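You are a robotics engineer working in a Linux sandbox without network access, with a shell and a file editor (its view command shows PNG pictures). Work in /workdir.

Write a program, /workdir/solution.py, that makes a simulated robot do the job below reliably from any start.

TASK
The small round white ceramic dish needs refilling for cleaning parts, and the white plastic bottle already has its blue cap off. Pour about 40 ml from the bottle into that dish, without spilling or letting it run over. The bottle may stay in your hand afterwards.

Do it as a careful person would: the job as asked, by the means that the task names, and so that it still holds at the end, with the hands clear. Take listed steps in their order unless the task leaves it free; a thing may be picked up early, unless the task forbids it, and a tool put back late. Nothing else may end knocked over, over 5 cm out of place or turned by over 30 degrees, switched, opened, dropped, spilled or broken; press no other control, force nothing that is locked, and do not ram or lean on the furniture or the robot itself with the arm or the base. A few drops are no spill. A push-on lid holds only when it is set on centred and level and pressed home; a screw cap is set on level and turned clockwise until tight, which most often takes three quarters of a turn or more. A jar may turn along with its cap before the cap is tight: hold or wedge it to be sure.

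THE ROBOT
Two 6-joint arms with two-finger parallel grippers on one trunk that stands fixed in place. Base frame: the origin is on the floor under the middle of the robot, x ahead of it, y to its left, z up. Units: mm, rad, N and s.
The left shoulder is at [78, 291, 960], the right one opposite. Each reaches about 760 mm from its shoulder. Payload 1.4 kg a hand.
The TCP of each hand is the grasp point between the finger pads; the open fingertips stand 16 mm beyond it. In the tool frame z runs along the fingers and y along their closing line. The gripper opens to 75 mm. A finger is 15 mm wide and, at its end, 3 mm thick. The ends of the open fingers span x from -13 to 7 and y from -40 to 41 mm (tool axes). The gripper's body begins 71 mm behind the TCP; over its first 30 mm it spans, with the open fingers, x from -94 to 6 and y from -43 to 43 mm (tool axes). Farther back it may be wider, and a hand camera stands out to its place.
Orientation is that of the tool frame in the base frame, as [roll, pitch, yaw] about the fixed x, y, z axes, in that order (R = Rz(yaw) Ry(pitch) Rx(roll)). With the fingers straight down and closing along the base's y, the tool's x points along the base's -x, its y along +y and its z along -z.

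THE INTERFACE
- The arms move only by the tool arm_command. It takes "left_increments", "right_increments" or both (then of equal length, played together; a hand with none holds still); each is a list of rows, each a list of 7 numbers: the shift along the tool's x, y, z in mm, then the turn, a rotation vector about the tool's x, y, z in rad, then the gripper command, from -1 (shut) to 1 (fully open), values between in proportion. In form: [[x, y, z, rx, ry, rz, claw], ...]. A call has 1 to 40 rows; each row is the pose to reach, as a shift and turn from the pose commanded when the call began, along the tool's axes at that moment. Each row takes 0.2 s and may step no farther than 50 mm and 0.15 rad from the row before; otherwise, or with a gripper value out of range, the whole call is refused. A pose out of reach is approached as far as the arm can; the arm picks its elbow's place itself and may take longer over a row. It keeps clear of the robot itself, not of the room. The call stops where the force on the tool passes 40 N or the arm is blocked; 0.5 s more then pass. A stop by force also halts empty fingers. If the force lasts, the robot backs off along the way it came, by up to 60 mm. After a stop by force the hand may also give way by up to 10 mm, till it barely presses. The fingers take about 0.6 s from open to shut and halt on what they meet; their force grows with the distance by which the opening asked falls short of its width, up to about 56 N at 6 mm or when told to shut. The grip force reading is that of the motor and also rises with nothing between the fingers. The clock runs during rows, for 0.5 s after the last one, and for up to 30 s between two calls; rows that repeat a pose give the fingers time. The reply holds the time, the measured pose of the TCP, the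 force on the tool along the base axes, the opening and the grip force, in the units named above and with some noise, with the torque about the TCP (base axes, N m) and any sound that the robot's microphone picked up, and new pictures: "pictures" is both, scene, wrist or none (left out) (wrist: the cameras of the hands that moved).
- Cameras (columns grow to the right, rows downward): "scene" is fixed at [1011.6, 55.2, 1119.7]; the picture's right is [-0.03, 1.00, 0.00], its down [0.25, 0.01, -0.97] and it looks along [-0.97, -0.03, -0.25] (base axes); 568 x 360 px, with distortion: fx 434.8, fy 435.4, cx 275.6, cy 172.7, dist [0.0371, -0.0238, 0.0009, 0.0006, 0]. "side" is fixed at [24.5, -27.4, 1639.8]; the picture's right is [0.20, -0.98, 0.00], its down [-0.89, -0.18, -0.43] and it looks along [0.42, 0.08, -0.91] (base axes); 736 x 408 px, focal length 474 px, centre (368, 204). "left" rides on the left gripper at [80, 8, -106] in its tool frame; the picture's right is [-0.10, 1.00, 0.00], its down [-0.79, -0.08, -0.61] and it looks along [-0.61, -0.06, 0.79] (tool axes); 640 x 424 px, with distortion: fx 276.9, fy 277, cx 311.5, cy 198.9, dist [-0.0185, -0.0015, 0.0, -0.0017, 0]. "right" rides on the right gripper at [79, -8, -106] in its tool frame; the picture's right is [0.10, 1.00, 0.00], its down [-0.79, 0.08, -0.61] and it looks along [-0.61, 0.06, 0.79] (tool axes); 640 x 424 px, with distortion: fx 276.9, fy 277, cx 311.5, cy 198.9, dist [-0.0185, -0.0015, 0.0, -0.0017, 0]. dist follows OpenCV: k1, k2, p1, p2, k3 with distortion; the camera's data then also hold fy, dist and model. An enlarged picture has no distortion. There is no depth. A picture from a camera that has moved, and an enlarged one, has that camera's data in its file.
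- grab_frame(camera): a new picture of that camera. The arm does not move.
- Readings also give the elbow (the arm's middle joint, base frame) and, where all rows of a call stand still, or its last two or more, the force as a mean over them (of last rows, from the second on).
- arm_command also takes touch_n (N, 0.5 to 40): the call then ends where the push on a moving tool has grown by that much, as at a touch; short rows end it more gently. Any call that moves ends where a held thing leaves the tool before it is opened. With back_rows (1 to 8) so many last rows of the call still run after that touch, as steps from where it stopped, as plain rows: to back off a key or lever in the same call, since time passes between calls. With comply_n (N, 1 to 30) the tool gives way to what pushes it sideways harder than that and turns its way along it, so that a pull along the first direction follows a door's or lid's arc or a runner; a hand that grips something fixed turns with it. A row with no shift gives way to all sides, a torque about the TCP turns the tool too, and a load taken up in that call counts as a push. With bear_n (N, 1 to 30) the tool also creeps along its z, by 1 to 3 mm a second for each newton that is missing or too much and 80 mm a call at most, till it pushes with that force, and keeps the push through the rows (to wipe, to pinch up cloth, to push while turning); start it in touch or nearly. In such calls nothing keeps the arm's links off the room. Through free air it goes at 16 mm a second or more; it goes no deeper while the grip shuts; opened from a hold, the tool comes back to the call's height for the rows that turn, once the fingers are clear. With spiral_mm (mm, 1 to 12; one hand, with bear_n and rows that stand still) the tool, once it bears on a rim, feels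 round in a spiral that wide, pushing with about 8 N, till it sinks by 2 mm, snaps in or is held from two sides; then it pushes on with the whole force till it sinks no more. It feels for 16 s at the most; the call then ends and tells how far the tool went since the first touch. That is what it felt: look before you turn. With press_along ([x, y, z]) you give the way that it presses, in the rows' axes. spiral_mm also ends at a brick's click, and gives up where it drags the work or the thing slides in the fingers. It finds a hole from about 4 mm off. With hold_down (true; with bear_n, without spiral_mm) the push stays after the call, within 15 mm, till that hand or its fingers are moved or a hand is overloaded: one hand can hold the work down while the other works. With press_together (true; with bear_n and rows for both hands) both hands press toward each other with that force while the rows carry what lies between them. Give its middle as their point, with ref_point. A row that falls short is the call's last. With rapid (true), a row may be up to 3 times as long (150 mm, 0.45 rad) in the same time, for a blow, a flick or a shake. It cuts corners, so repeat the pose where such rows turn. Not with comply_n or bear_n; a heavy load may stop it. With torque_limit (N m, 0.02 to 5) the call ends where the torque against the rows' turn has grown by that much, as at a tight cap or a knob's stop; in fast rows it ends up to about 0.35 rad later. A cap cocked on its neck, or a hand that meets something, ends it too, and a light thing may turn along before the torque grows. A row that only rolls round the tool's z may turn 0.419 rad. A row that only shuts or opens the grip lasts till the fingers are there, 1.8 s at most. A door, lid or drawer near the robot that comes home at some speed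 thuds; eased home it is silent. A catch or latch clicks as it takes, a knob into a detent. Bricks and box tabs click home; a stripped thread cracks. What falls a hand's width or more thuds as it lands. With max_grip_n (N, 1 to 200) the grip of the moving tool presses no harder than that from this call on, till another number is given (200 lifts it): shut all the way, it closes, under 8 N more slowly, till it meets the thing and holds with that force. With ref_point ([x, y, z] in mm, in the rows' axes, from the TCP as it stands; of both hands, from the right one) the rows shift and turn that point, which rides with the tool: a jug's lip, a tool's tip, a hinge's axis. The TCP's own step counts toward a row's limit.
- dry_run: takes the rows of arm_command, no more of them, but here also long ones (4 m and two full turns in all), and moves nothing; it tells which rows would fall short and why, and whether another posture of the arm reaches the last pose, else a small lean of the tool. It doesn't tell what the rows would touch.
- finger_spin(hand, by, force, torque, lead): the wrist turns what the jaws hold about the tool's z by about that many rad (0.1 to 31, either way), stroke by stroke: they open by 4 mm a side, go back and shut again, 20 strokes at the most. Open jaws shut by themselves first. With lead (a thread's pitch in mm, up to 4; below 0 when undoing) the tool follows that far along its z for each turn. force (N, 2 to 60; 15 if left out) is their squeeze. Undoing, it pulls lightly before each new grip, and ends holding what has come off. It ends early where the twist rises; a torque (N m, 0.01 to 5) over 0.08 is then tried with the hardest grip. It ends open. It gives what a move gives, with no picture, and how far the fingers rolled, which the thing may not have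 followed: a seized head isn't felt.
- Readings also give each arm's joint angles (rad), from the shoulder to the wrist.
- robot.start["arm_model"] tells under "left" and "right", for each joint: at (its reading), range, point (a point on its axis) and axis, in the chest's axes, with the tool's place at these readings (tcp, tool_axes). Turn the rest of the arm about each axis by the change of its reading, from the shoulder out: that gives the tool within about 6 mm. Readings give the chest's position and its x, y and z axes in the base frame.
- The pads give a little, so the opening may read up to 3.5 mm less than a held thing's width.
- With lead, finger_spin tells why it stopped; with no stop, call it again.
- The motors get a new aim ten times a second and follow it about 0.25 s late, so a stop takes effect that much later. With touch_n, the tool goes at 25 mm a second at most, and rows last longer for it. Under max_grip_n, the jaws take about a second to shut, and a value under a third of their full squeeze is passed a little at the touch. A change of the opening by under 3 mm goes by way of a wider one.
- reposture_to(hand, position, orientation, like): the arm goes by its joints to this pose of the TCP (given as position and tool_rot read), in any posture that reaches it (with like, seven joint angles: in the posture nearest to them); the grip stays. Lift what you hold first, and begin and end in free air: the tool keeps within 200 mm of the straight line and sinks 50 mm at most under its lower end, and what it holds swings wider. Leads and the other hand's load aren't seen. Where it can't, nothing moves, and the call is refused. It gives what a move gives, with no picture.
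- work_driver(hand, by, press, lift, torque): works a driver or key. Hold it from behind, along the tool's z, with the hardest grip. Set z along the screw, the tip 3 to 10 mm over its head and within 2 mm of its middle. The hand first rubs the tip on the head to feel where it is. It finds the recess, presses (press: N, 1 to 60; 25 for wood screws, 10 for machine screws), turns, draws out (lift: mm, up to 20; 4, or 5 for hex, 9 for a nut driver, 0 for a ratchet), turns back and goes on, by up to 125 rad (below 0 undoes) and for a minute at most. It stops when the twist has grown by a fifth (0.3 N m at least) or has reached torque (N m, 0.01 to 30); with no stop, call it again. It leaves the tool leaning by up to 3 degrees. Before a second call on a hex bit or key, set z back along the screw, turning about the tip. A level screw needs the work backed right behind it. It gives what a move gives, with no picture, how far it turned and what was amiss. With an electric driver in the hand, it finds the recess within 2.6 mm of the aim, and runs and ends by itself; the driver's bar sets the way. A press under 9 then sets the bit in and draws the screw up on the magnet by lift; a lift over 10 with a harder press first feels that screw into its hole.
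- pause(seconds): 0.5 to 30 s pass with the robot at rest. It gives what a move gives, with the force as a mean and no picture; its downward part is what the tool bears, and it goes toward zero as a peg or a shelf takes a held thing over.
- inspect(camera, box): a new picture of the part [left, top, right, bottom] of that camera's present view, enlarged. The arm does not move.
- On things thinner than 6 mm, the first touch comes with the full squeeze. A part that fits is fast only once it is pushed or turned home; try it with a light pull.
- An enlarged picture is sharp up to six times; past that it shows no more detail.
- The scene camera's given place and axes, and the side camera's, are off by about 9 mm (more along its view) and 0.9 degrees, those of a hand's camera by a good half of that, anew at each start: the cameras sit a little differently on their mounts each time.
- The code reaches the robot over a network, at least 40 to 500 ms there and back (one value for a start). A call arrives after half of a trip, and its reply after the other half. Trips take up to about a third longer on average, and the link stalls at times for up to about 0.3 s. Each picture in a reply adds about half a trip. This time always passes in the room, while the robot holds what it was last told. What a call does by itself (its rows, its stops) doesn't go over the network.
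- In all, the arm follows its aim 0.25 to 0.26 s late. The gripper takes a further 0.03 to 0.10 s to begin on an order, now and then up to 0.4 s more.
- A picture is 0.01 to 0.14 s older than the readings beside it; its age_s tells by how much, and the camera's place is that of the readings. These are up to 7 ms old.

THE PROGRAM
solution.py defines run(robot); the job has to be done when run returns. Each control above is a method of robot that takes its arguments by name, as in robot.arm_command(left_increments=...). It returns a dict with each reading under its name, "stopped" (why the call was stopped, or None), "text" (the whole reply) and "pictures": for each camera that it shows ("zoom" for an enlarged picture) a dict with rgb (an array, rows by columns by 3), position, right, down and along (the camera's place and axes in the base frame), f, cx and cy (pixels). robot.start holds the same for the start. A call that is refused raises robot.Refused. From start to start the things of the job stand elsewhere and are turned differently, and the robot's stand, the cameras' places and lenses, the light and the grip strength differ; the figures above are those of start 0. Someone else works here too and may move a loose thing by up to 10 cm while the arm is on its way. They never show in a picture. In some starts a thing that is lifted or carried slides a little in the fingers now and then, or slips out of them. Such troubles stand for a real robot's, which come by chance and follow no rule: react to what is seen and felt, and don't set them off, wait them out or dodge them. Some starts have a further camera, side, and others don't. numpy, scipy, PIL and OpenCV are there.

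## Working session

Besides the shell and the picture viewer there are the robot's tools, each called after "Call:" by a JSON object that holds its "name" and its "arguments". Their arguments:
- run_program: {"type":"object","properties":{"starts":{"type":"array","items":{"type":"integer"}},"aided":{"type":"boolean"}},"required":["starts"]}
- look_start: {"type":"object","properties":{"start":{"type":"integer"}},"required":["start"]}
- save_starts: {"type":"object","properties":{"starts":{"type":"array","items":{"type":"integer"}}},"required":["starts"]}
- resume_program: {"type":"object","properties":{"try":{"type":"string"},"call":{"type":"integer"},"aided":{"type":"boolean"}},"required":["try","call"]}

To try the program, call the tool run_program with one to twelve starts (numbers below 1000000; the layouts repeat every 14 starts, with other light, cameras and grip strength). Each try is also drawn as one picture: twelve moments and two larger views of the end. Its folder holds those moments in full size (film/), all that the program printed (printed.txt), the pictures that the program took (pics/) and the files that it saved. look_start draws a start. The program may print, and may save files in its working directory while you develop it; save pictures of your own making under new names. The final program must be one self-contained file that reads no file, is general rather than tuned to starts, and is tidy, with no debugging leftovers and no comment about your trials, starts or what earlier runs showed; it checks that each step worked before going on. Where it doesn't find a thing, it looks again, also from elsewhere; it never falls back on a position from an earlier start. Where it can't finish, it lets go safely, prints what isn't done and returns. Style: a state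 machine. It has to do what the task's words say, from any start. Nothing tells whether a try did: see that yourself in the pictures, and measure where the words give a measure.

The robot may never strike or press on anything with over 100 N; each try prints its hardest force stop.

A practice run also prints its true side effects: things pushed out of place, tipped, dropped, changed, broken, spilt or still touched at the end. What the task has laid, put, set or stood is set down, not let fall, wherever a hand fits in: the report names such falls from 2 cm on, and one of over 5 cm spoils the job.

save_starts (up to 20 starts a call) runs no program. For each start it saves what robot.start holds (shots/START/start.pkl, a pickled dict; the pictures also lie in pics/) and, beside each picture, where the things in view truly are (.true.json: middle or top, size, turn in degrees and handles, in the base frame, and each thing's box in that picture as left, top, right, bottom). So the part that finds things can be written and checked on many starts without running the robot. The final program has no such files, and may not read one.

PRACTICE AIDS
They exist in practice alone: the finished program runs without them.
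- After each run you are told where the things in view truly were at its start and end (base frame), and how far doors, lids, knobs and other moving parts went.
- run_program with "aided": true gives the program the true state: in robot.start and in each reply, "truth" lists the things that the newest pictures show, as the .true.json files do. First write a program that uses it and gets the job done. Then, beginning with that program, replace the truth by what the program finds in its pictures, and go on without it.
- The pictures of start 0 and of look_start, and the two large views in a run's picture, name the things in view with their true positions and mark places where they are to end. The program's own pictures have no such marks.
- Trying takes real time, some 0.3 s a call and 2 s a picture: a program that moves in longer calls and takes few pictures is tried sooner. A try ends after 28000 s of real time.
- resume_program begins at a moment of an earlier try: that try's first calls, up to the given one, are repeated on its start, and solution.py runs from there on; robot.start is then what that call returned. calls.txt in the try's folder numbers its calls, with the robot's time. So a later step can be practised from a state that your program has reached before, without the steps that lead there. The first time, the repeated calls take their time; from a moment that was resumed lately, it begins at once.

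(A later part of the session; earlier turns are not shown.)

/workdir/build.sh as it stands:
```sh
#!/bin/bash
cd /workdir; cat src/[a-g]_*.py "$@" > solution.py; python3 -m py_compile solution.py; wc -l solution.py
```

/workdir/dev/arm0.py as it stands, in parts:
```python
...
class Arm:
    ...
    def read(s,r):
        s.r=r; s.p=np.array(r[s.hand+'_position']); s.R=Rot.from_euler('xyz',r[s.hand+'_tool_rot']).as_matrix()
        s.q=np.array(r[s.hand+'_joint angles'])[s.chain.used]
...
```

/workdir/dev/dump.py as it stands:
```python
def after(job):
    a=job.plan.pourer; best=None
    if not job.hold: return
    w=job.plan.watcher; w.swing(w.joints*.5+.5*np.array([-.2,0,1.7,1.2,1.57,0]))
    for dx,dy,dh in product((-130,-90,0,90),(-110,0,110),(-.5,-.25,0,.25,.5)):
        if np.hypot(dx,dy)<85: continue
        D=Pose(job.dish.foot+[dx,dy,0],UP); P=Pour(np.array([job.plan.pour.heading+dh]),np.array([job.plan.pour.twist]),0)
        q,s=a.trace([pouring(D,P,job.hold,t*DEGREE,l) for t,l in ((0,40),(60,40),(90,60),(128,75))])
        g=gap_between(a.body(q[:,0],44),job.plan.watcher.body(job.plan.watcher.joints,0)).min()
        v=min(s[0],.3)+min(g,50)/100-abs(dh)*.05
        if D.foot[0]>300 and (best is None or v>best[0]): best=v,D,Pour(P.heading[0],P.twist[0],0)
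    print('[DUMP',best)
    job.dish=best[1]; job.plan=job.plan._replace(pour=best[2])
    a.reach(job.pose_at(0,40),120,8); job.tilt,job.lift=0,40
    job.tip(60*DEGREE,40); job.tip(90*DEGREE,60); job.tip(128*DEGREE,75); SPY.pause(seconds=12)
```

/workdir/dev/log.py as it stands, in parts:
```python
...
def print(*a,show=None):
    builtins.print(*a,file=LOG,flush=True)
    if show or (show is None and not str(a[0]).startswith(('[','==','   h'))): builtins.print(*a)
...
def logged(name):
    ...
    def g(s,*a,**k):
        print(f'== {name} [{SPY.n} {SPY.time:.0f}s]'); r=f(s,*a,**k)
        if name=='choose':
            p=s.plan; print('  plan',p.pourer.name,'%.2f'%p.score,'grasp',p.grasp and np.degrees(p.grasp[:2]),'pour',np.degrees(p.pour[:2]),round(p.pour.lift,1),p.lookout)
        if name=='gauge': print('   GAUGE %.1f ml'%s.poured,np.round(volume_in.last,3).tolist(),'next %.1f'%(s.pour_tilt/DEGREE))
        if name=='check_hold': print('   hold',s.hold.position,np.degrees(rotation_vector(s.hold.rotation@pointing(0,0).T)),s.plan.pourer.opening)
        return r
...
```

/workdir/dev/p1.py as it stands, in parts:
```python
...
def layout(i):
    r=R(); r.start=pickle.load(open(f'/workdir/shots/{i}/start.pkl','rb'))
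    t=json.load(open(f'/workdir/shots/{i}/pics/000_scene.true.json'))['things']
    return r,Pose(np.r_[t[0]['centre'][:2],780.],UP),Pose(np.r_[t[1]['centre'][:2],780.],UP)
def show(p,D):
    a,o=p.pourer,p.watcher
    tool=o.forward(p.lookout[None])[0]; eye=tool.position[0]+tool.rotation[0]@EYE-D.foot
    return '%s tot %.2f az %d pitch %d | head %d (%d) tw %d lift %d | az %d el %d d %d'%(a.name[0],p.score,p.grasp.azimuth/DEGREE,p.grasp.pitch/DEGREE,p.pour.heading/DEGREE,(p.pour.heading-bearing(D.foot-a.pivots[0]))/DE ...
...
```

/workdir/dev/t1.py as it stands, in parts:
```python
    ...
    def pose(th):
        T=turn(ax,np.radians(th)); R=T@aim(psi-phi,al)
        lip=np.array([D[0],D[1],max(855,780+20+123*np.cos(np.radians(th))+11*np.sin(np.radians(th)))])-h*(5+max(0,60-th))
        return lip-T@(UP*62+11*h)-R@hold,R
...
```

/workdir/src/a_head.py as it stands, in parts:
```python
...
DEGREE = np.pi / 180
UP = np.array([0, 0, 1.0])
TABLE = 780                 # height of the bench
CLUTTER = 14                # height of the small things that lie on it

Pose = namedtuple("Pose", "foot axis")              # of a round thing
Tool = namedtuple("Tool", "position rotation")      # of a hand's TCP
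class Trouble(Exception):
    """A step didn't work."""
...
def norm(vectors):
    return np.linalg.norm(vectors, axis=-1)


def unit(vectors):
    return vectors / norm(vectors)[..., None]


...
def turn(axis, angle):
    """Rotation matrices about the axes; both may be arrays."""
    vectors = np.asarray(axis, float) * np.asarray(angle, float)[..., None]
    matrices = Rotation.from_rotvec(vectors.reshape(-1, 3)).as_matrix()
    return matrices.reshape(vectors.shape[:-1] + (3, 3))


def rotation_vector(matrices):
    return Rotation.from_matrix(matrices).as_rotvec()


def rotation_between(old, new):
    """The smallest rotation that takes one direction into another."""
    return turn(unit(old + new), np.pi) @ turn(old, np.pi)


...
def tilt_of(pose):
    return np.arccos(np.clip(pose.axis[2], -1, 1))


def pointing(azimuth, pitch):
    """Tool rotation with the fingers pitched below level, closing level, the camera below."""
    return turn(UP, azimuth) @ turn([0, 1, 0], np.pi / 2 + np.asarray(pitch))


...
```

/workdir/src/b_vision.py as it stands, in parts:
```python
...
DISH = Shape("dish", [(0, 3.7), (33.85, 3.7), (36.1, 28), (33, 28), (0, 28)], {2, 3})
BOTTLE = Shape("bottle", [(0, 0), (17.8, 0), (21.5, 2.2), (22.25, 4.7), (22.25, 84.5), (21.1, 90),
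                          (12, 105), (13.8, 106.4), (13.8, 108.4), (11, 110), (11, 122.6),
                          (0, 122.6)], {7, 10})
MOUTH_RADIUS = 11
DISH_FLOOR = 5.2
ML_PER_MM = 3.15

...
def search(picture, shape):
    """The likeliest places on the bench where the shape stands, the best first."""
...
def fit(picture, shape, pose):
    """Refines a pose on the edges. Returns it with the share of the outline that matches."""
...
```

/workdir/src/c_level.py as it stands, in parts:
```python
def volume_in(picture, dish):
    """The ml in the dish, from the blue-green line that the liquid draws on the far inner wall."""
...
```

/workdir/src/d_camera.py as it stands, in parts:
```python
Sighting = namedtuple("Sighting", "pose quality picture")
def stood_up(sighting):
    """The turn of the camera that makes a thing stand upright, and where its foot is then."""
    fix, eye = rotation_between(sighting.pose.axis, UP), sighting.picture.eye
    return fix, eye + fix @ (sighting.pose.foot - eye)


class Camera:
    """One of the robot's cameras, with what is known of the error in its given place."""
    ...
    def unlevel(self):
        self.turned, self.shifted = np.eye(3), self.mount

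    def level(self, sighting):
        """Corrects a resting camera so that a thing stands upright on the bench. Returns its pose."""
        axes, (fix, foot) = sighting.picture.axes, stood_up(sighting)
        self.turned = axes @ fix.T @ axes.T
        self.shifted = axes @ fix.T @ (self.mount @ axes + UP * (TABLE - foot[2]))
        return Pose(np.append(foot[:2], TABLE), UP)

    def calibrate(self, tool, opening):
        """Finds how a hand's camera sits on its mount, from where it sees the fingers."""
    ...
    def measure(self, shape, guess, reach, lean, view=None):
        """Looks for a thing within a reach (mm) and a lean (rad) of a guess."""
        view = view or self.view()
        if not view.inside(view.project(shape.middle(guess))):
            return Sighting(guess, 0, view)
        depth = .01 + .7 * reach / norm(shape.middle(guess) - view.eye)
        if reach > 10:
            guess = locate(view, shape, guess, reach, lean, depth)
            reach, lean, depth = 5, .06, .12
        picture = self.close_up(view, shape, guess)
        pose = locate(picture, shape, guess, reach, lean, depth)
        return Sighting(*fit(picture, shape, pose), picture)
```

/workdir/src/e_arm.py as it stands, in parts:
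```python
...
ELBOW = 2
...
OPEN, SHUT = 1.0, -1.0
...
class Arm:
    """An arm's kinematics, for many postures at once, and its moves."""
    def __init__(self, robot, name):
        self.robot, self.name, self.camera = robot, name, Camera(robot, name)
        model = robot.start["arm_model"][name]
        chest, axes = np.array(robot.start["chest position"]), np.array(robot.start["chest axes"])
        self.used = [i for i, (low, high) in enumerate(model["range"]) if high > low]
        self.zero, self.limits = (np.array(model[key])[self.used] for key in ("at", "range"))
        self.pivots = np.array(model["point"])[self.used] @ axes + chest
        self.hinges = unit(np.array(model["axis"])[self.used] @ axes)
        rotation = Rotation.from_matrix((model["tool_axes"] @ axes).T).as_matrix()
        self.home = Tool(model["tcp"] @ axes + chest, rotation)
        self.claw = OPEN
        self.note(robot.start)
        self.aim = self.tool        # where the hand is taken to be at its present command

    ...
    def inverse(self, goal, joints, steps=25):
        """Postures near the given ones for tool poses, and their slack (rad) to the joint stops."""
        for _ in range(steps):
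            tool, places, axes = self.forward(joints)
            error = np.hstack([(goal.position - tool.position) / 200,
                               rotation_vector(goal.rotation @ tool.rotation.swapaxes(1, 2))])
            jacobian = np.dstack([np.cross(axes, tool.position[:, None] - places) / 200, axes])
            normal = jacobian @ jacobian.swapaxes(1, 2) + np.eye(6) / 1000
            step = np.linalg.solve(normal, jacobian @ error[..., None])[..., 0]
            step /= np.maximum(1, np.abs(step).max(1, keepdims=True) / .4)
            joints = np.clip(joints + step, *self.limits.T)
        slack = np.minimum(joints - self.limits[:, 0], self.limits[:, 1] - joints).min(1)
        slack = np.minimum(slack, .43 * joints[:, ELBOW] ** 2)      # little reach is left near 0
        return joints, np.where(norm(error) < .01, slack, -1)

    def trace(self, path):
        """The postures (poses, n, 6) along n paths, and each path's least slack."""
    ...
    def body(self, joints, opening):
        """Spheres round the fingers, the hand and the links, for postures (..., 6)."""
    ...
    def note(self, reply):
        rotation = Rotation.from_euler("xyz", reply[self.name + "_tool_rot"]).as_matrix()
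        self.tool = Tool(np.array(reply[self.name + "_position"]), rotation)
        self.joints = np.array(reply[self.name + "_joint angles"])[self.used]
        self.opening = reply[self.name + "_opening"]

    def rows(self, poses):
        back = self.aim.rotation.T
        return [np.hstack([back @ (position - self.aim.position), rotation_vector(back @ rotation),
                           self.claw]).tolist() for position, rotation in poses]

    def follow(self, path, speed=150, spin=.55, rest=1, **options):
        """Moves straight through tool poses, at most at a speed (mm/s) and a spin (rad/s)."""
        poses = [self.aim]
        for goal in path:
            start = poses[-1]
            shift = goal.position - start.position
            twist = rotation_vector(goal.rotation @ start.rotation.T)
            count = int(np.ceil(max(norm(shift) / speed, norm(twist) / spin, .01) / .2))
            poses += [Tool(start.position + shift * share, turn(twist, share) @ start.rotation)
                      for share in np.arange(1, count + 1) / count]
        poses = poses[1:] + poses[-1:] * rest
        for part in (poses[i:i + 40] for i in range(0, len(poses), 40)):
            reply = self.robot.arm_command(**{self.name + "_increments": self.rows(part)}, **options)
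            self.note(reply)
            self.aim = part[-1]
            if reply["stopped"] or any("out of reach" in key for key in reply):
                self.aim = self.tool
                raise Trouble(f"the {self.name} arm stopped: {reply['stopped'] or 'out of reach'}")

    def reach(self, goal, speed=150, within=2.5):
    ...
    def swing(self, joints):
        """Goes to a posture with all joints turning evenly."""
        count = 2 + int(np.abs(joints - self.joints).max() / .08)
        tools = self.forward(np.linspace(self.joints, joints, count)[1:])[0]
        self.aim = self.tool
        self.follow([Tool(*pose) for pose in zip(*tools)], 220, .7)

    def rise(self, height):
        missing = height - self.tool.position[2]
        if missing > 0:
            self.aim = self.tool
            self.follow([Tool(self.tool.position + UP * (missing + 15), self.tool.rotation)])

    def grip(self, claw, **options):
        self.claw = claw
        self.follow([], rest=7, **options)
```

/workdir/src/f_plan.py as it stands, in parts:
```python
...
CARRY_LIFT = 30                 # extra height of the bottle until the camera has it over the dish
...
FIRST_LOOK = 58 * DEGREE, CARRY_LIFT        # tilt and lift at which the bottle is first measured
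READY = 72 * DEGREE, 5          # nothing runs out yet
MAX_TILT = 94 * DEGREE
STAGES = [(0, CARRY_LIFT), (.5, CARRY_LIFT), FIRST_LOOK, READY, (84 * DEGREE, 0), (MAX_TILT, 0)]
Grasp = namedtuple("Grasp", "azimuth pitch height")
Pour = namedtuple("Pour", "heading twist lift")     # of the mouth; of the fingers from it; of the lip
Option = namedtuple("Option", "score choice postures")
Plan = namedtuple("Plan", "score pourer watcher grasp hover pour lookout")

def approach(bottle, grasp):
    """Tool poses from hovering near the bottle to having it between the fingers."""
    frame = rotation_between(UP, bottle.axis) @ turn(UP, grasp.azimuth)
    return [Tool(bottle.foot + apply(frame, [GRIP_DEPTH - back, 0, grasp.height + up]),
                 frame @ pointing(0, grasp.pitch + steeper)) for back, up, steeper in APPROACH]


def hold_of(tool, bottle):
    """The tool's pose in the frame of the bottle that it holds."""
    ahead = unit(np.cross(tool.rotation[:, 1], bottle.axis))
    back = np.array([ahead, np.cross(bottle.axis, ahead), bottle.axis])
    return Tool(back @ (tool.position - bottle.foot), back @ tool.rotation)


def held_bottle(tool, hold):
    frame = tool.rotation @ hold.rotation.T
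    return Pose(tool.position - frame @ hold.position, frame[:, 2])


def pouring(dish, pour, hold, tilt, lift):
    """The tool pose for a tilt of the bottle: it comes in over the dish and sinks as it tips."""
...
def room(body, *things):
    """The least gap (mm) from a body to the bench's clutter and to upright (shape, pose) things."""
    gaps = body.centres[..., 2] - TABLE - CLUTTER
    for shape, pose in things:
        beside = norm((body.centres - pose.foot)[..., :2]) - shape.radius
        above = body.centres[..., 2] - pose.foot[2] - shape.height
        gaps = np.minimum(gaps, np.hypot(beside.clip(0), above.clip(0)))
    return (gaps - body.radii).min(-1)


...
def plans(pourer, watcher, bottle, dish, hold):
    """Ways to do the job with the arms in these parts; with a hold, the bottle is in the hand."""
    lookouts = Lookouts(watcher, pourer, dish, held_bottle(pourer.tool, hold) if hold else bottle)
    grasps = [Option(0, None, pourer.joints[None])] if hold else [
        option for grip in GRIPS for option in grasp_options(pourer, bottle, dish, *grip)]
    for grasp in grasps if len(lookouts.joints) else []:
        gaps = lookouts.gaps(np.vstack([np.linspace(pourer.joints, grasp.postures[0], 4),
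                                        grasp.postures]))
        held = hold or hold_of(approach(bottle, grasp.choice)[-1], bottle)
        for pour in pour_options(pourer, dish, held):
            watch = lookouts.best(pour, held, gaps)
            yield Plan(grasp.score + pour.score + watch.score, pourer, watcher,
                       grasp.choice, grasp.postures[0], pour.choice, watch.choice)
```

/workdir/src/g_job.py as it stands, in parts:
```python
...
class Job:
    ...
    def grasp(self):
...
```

```bash
cd /workdir; cp -r src src_v1; python3 - <<'E'
import re
def sub(f,a,b):
    s=open(f).read(); assert s.count(a)==1,(f,a,s.count(a)); open(f,'w').write(s.replace(a,b))
sub('src/a_head.py',"CLUTTER = 14                # height of the small things that lie on it\n","CLUTTER = 14                # height of the small things that lie on it\nSLAB = 165, 865             # x and z of the front edge of the robot's chest, with a margin\n")
sub('src/b_vision.py',"DISH_FLOOR = 5.2\n","DISH_FLOOR = 3.6\n")
# camera
sub('src/d_camera.py','''        return Sighting(*fit(picture, shape, pose), picture)
''','''        return Sighting(*fit(picture, shape, pose), picture)

    def sight(self, shape, guess, reaches, lean, sure, view=None):
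        """Measures a thing within ever wider reaches, until enough of its outline matches."""
        view = view or self.view()
        for reach in reaches:
            sighting = self.measure(shape, guess, reach, lean, view)
            if sighting.quality > sure:
                return sighting
        raise Trouble(f"the {self.name} camera doesn't show the {shape.name} where it should be")
''')
# arm
sub('src/e_arm.py','''            reply = self.robot.arm_command(**{self.name + "_increments": self.rows(part)}, **options)
            self.note(reply)
            self.aim = part[-1]
            if reply["stopped"] or any("out of reach" in key for key in reply):
                self.aim = self.tool
                raise Trouble(f"the {self.name} arm stopped: {reply['stopped'] or 'out of reach'}")
''','''            before = self.tool
            reply = self.robot.arm_command(**self.rows(part), **options)
            self.note(reply)
            if reply["stopped"] or any("out of reach" in key for key in reply):
                self.aim = Tool(self.aim.position + self.tool.position - before.position,
                                self.tool.rotation @ before.rotation.T @ self.aim.rotation)
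                raise Trouble(f"the {self.name} arm stopped: {reply['stopped'] or 'out of reach'}")
            self.aim = part[-1]

    def rehearse(self, path):
        if any("fall short" in key for key in self.robot.dry_run(**self.rows(path))):
            raise Trouble(f"the {self.name} arm would fall short")
''')
sub('src/e_arm.py','''        return [np.hstack([back @ (position - self.aim.position), rotation_vector(back @ rotation),
                           self.claw]).tolist() for position, rotation in poses]
''','''        rows = [np.hstack([back @ (position - self.aim.position), rotation_vector(back @ rotation),
                           self.claw]).tolist() for position, rotation in poses]
        return {self.name + "_increments": rows}
''')
s=open('src/e_arm.py').read()
a=s.index('    def rise(self'); b=s.index('    def grip(self')
s=s[:a]+'''    def retreat(self):
        """Goes back through the postures of its trail."""
        while self.trail:
            self.swing(self.trail.pop())

'''+s[b:]
s=s.replace('''        self.claw = OPEN
        self.note(robot.start)''','''        self.claw, self.trail = OPEN, []
        self.note(robot.start)''')
s=s.replace("slack = np.minimum(slack, .43 * joints[:, ELBOW] ** 2)      # little reach is left near 0","slack = np.minimum(slack, .43 * joints[:, ELBOW] ** 2 - .12)    # it is stretched out at 0")
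open('src/e_arm.py','w').write(s)
# plan
sub('src/f_plan.py','''    """The least gap (mm) from a body to the bench's clutter and to upright (shape, pose) things."""
    gaps = body.centres[..., 2] - TABLE - CLUTTER
''','''    """The least gap (mm) from a body to the bench, the chest and upright (shape, pose) things."""
    gaps = np.minimum(body.centres[..., 2] - TABLE - CLUTTER,
                      norm((body.centres[..., ::2] - SLAB).clip(0)))
''')
E
cat > dev/p2.py <<'E'
exec(open('/workdir/dev/p1.py').read().split("if __name__")[0])
from multiprocessing import Pool
def one(i):
    r,B,D=layout(i); arms=[Arm(r,'left'),Arm(r,'right')]; out=[]
    for a,o in (arms,arms[::-1]):
        P=list(plans(a,o,B,D,None))
        if not P: out.append((-99,f'{i} None')); continue
        p=max(P,key=lambda p:p.score)
        way=o.body(np.linspace(o.joints,p.lookout,6),0)
        h=hold_of(approach(B,p.grasp)[-1],B)
        q,s=a.trace([pouring(D,Pour(*[np.array([v]) for v in p.pour]),h,*st) for st in STAGES])
        g=Grasp(np.array([p.grasp.azimuth]),*p.grasp[1:]); qg,sg=a.trace(approach(B,g))
        out.append((p.score,f'{i} '+show(p,D)+' low %d'%((way.centres[...,2]-way.radii).min()-780)+' slack g %.2f p %.2f elb %.2f'%(sg[0],s[0],q[:,0,2].min())+' room %d'%room(a.body(qg,75),(DISH,D)).min()))
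    return max(out)[1]+'  | other %.2f'%min(out)[0]
with Pool(4) as P: print('\n'.join(P.map(one,range(14))))
E
nproc; time python3 dev/p2.py
```

```text
2
0 l tot -1.02 az -75 pitch 29 | head 29 (59) tw -40 lift 6 | az -92 el 36 d 331[ 0.31  0.7   1.1   0.75  0.83 -1.58] low 180 slack g 0.41 p 0.43 elb 1.13 room 11  | other -1.22
1 l tot -0.87 az -31 pitch 29 | head 13 (59) tw -40 lift 6 | az -88 el 36 d 346[ 0.12  0.4   1.43  1.09  0.95 -1.53] low 173 slack g 0.71 p 0.41 elb 1.11 room 11  | other -1.71
2 l tot -1.48 az -29 pitch 29 | head -143 (-105) tw 59 lift 11 | az 62 el 29 d 291[ 0.12  0.6   1.38  0.64  0.89 -1.22] low 137 slack g 0.55 p 0.30 elb 0.99 room 11  | other -1.51
3 l tot -1.03 az -29 pitch 29 | head 30 (59) tw -29 lift 3 | az -92 el 39 d 359[ 0.4   0.38  1.59  0.35  0.77 -1.61] low 87 slack g 0.42 p 0.61 elb 1.50 room 11  | other -2.98
4 l tot -0.91 az -30 pitch 29 | head 17 (59) tw -50 lift 8 | az -89 el 36 d 331[ 0.09  0.37  1.59  0.65  0.78 -1.67] low 175 slack g 0.56 p 0.29 elb 0.98 room 11  | other -1.81
5 r tot -0.49 az 57 pitch 29 | head -19 (-45) tw 29 lift 3 | az 87 el 30 d 322[ 0.49  0.77  1.01  0.88  0.95 -1.15] low 150 slack g 0.57 p 0.31 elb 1.33 room 11  | other -1.23
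6 r tot -1.81 az 23 pitch 23 | head 121 (90) tw -59 lift 8 | az -50 el 30 d 292[ 0.12  0.93  0.9   0.62  0.62 -1.64] low 148 slack g 0.42 p 0.42 elb 1.12 room 2  | other -3.54
7 l tot -0.84 az -55 pitch 29 | head 18 (59) tw -50 lift 8 | az -88 el 36 d 331[ 0.1   0.37  1.58  0.65  0.79 -1.66] low 175 slack g 0.40 p 0.34 elb 1.03 room 11  | other -1.44
8 l tot -1.17 az -50 pitch 29 | head -148 (-89) tw 50 lift 8 | az 54 el 29 d 291[-0.33  0.04  2.1   0.67  0.79 -1.5 ] low 137 slack g 0.54 p 0.34 elb 1.04 room 11  | other -1.26
9 r tot -1.20 az 31 pitch 29 | head -33 (-45) tw 29 lift 3 | az 93 el 29 d 398[ 0.48  0.65  1.26  0.45  0.69 -1.54] low 184 slack g 0.40 p 0.34 elb 1.58 room 11  | other -1.41
10 l tot -1.35 az -25 pitch 29 | head -134 (-90) tw 50 lift 8 | az 56 el 32 d 294[ 0.05  0.7   1.13  0.96  0.95 -1.26] low 135 slack g 0.65 p 0.43 elb 1.14 room 11  | other -2.20
11 l tot -1.37 az -35 pitch 29 | head -135 (-90) tw 50 lift 8 | az 56 el 32 d 294[ 0.01  0.65  1.23  0.93  0.95 -1.28] low 135 slack g 0.66 p 0.36 elb 1.05 room 11  | other -1.96
12 l tot -1.23 az -39 pitch 29 | head -138 (-90) tw 50 lift 8 | az 49 el 29 d 291[-0.09  0.33  1.77  0.58  0.85 -1.31] low 137 slack g 0.63 p 0.36 elb 1.06 room 11  | other -1.59
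13 r tot -1.12 az 45 pitch 29 | head -28 (-45) tw 29 lift 3 | az 90 el 29 d 398[ 0.42  0.56  1.39  0.42  0.67 -1.57] low 182 slack g 0.75 p 0.36 elb 1.53 room 11  | other -1.24
real	0m53.068s
user	0m57.068s
sys	0m43.063s
```

```bash
cd /workdir; cat > src/g_job.py <<'E'
# ---------------------------------------------------------------- the job

TARGET, TOLERANCE = 40, 3   # ml
FIRST_DOSE = 25             # ml; the rest is poured once this has been gauged
FLOW_TILT = 82 * DEGREE     # the liquid reaches the lip
ML_PER_RAD = 5.2 / DEGREE
RESTING = 64 * DEGREE, 14   # tilt and lift between two doses
GRIP_FORCE = 30
SURE = .66                  # share of a free outline that has to match
SURE_IN_PART = .42          # the same where fingers may be in front of it
MAX_TROUBLES = 8


class Job:
    """The state machine: each state does a step, checks it and returns the next state."""

    def __init__(self, robot):
        self.robot = robot
        self.arms = [Arm(robot, "left"), Arm(robot, "right")]
        self.fixed = [Camera(robot, name) for name in ("scene", "side")
                      if name in robot.start["pictures"]]
        self.bottle = self.dish = self.plan = None
        self.hold = None            # how the bottle sits in the hand, while it does
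        self.replans = 0            # how often a new plan may yet be made with it in the hand
        self.lift = CARRY_LIFT
        self.dose_tilt = None       # of the last dose under the present plan
        self.poured, self.gauged = 0, False
        self.failed = []            # the plan in force at each trouble
        self.ending = False

    def run(self):
        state = self.prepare
        while state and len(self.failed) < MAX_TROUBLES + 4:
            try:
                state = state()
            except (Trouble, self.robot.Refused) as trouble:
                print(f"Trouble in step {state.__name__}: {trouble}.")
                self.failed.append(self.plan)
                self.ending |= len(self.failed) >= MAX_TROUBLES
                state = self.recover
        self.report()

    # ------------------------------------------------------------ states

    def prepare(self):
        for arm in self.arms:
            arm.camera.calibrate(arm.tool, arm.opening)
        return self.look

    def look(self):
        self.dish = self.find(DISH)
        if not self.hold:
            self.bottle = self.find(BOTTLE)
        return self.choose

    def choose(self):
        parts = [(self.plan.pourer, self.plan.watcher)] if self.hold else [self.arms, self.arms[::-1]]
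        options = [plan for arms in parts for plan in plans(*arms, self.bottle, self.dish, self.hold)]
        if not options:
            raise Trouble("there is no way to reach the bottle and the dish")
        self.plan = max(options, key=lambda plan: plan.score - .4 * sum(
            old.pourer is plan.pourer and abs(old.pour.heading - plan.pour.heading) < .1
            for old in self.failed if old))
        return self.watch

    def watch(self):
        arm = self.plan.watcher
        arm.camera.unlevel()
        arm.claw, arm.trail = SHUT, [arm.zero]
        arm.swing(self.plan.lookout)
        self.dish = arm.camera.level(arm.camera.sight(DISH, self.dish, (45, 70), .1, SURE))
        return self.carry if self.hold else self.reach

    def reach(self):
        arm = self.plan.pourer
        arm.camera.unlevel()
        arm.claw, arm.trail = OPEN, [arm.zero]
        arm.swing(self.plan.hover)
        for step, terms in enumerate([((55, 70), .1, SURE), ((20, 30), .05, SURE_IN_PART),
                                      ((10, 20), .03, SURE_IN_PART)], 1):
            self.bottle = arm.camera.sight(BOTTLE, self.bottle, *terms).pose
            arm.trail.append(arm.joints)
            arm.reach(approach(self.bottle, self.plan.grasp)[step], 80)
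        return self.grasp

    def grasp(self):
        arm = self.plan.pourer
        self.bottle = arm.camera.sight(BOTTLE, self.bottle, (10, 20), .03, SURE_IN_PART).pose
        hold = hold_of(arm.tool, self.bottle)
        if norm(hold.position - self.plan.hold.position) > 10:
            raise Trouble("the bottle is not between the fingers")
        arm.grip(SHUT, max_grip_n=GRIP_FORCE)
        if not self.gripped():
            raise Trouble("the fingers have not closed on the bottle")
        self.hold, self.replans = hold, 2
        arm.reach(Tool(arm.tool.position + UP * 50, arm.tool.rotation), 70, 8)
        self.check_hold()
        return self.carry

    def carry(self):
        self.check_dish()
        self.lift, self.dose_tilt = CARRY_LIFT, None
        self.plan.pourer.reach(self.pose_at(0, CARRY_LIFT), 120, 8)
        self.tip(*FIRST_LOOK)
        self.align((55, 70), .1)
        self.tip(*RESTING)
        self.align((15, 30), .05)
        return self.gauge if self.poured else self.pour

    def pour(self):
        """Tips the bottle so far that a dose runs out, and back."""
        wanted = TARGET if self.poured else FIRST_DOSE
        tilt = FLOW_TILT + wanted / ML_PER_RAD
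        if self.dose_tilt:
            tilt = self.dose_tilt + (wanted - self.poured) / ML_PER_RAD
        if tilt > MAX_TILT:
            return self.finish
        self.tip(*READY)
        self.align((10, 25), .04)
        self.plan.pourer.rehearse([self.pose_at(tilt, 0), self.pose_at(MAX_TILT, 0)])
        self.poured, self.gauged, self.dose_tilt = wanted, False, tilt
        self.tip(tilt, 0, spin=.14, rest=20)
        self.tip(*RESTING)
        return self.gauge

    def gauge(self):
        """Reads the level once it has settled. If none shows, the tilt has to tell the amount."""
        for _ in range(3):
            self.robot.pause(seconds=3)
            sighting = self.check_dish()
            volume = volume_in(sighting.picture, sighting.pose)
            if volume is not None:
                self.poured, self.gauged = volume, True
                break
        return self.finish if self.poured > TARGET - TOLERANCE else self.pour

    def finish(self):
        self.ending = True
        self.tip(0, CARRY_LIFT)
        if not self.gripped():
            raise Trouble("the bottle has slipped")
        return None if self.poured > TARGET - TOLERANCE else self.set_down

    def recover(self):
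        """Gets the bottle upright, and keeps it in the hand for a new plan if it sits well."""
        if not self.hold or self.plan.pourer.opening < MOUTH_RADIUS:
            return self.withdraw
        if self.tilt() > RESTING[0]:
            self.tip(*RESTING, rest=15)
        if self.tilt() > .3:
            self.tip(0, CARRY_LIFT)
        self.replans -= 1
        return self.look if self.replans >= 0 and self.gripped() and not self.ending else self.set_down

    def set_down(self):
        """Stands the bottle where it came from, or beside that if the dish is near there now."""
        arm = self.plan.pourer
        away = (self.bottle.foot - self.dish.foot) * [1, 1, 0]
        foot = self.bottle.foot + unit(away) * max(0, 90 - norm(away))
        frame = rotation_between(UP, self.bottle.axis) @ turn(UP, self.plan.grasp.azimuth)
        standing = Tool(foot + frame @ self.hold.position, frame @ self.hold.rotation)
        for height in (50, 10):
            arm.reach(Tool(standing.position + UP * height, standing.rotation), 100)
        self.hold = None
        arm.follow([Tool(standing.position - UP * 3, standing.rotation)], 20, rest=3)
        return self.withdraw

    def withdraw(self):
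        """Lets go and takes both arms back the way they came."""
        self.hold = None
        if self.plan:
            self.plan.pourer.grip(OPEN)
            self.plan.pourer.retreat()
            self.plan.watcher.retreat()
            self.plan.watcher.camera.unlevel()
        return None if self.ending else self.look

    # ------------------------------------------------------------ their steps

    def find(self, shape):
        """Where a thing stands, from the first camera that shows it."""
        for camera in self.viewpoints():
            view = camera.view()
            for guess in search(view, shape):
                sighting = camera.measure(shape, guess, 12, .08, view)
                foot = sighting.pose.foot if camera in self.fixed else stood_up(sighting)[1]
                if sighting.quality > SURE and abs(foot[2] - TABLE) < 35:
                    return Pose(np.append(foot[:2], TABLE), UP)
        raise Trouble(f"the {shape.name} is not to be seen")

    def viewpoints(self):
        """The cameras as they are, then the empty hands' from several places over the bench."""
        if self.hold:
            yield self.plan.watcher.camera
        yield from self.fixed
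        for inward, arm in product((.55, 0), [] if self.hold else self.arms):
            azimuth = -inward * np.sign(arm.pivots[0, 1])
            place = np.append(arm.pivots[0, :2], TABLE) + turn(UP, azimuth) @ [300, 0, 280]
            joints, _ = arm.trace([Tool(place[None], pointing([azimuth], 70 * DEGREE))])
            arm.claw = OPEN
            arm.swing(joints[0, 0])
            yield arm.camera
            yield from self.fixed

    def gripped(self):
        return abs(self.plan.pourer.opening - 2 * BOTTLE.radius) < 6

    def check_dish(self, view=None):
        sighting = self.plan.watcher.camera.sight(DISH, self.dish, (4, 20), .01, SURE, view)
        self.dish = Pose(sighting.pose.foot, UP)
        return sighting

    def check_hold(self):
        """Measures how the bottle sits in the fingers, as it may have slid."""
        arm = self.plan.pourer
        if not self.gripped():
            raise Trouble("the bottle has slipped")
        for reach, lean in ((10, .08), (22, .25)):
            sighting = arm.camera.measure(BOTTLE, held_bottle(arm.tool, self.hold), reach, lean)
            if sighting.quality > SURE_IN_PART:
                self.hold = hold_of(arm.tool, sighting.pose)
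                break
        turned = norm(rotation_vector(self.hold.rotation @ self.plan.hold.rotation.T))
        if norm(self.hold.position - self.plan.hold.position) > 12 or turned > 12 * DEGREE:
            raise Trouble("the bottle has slid in the fingers")

    def align(self, reaches, lean):
        """Takes the hand to be where the watching camera sees the bottle, relative to the dish."""
        self.check_hold()
        arm, camera = self.plan.pourer, self.plan.watcher.camera
        view, expected = camera.view(), held_bottle(arm.aim, self.hold)
        self.check_dish(view)
        seen = camera.sight(BOTTLE, expected, reaches, lean, SURE_IN_PART, view).pose
        fix = rotation_between(expected.axis, seen.axis)
        arm.aim = Tool(seen.foot + fix @ (arm.aim.position - expected.foot), fix @ arm.aim.rotation)

    def tilt(self):
        return tilt_of(held_bottle(self.plan.pourer.aim, self.hold))

    def pose_at(self, tilt, lift):
        return pouring(self.dish, self.plan.pour, self.hold, tilt, lift)

    def tip(self, tilt, lift, spin=.4, rest=1):
        """Tilts the bottle. Any lifting comes first, as the hand sags when it turns back."""
        shares = np.linspace(0, 1, 2 + int(abs(tilt - self.tilt()) / .06))[1:]
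        tilts = np.interp(shares, [0, 1], [self.tilt(), tilt])
        lifts = np.interp(shares, [0, .1 if lift > self.lift else 1], [self.lift, lift])
        self.lift = lift
        self.plan.pourer.follow(list(map(self.pose_at, tilts, lifts)), 120, spin, rest)

    def report(self):
        if self.poured <= TARGET - TOLERANCE:
            print(f"Not done: about {self.poured:.0f} of {TARGET} ml are poured into the dish.")
        elif self.gauged:
            print(f"Done: the dish holds about {self.poured:.0f} ml.")
        else:
            print(f"Poured about {TARGET} ml by the bottle's tilt; the level could not be checked.")


def run(robot):
    Job(robot).run()
E
python3 - <<'E'
def sub(f,a,b):
    s=open(f).read(); assert s.count(a)==1,(f,a,s.count(a)); open(f,'w').write(s.replace(a,b))
sub('src/f_plan.py','"score pourer watcher grasp hover pour lookout"','"score pourer watcher grasp hover hold pour lookout"')
sub('src/f_plan.py',"grasp.choice, grasp.postures[0], pour.choice, watch.choice)","grasp.choice, grasp.postures[0], held, pour.choice, watch.choice)")
sub('src/g_job.py',"""        frame = rotation_between(UP, self.bottle.axis) @ turn(UP, self.plan.grasp.azimuth)
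""","""        frame = rotation_between(UP, self.bottle.axis) @ turn(UP, self.azimuth)
""")
sub('src/g_job.py',"self.hold, self.replans = hold, 2","self.hold, self.azimuth, self.replans = hold, self.plan.grasp.azimuth, 2")
sub('src/g_job.py',"        self.replans = 0 ","        self.azimuth = 0            # from which it was taken\n        self.replans = 0 ")
sub('dev/log.py',"'next %.1f'%(s.pour_tilt/DEGREE)","'at %.1f'%((s.dose_tilt or 0)/DEGREE)")
sub('dev/dump.py',"job.tilt,job.lift=0,40","job.lift=40")
E
./build.sh dev/log.py dev/dump.py
```

```text
1061 solution.py
```

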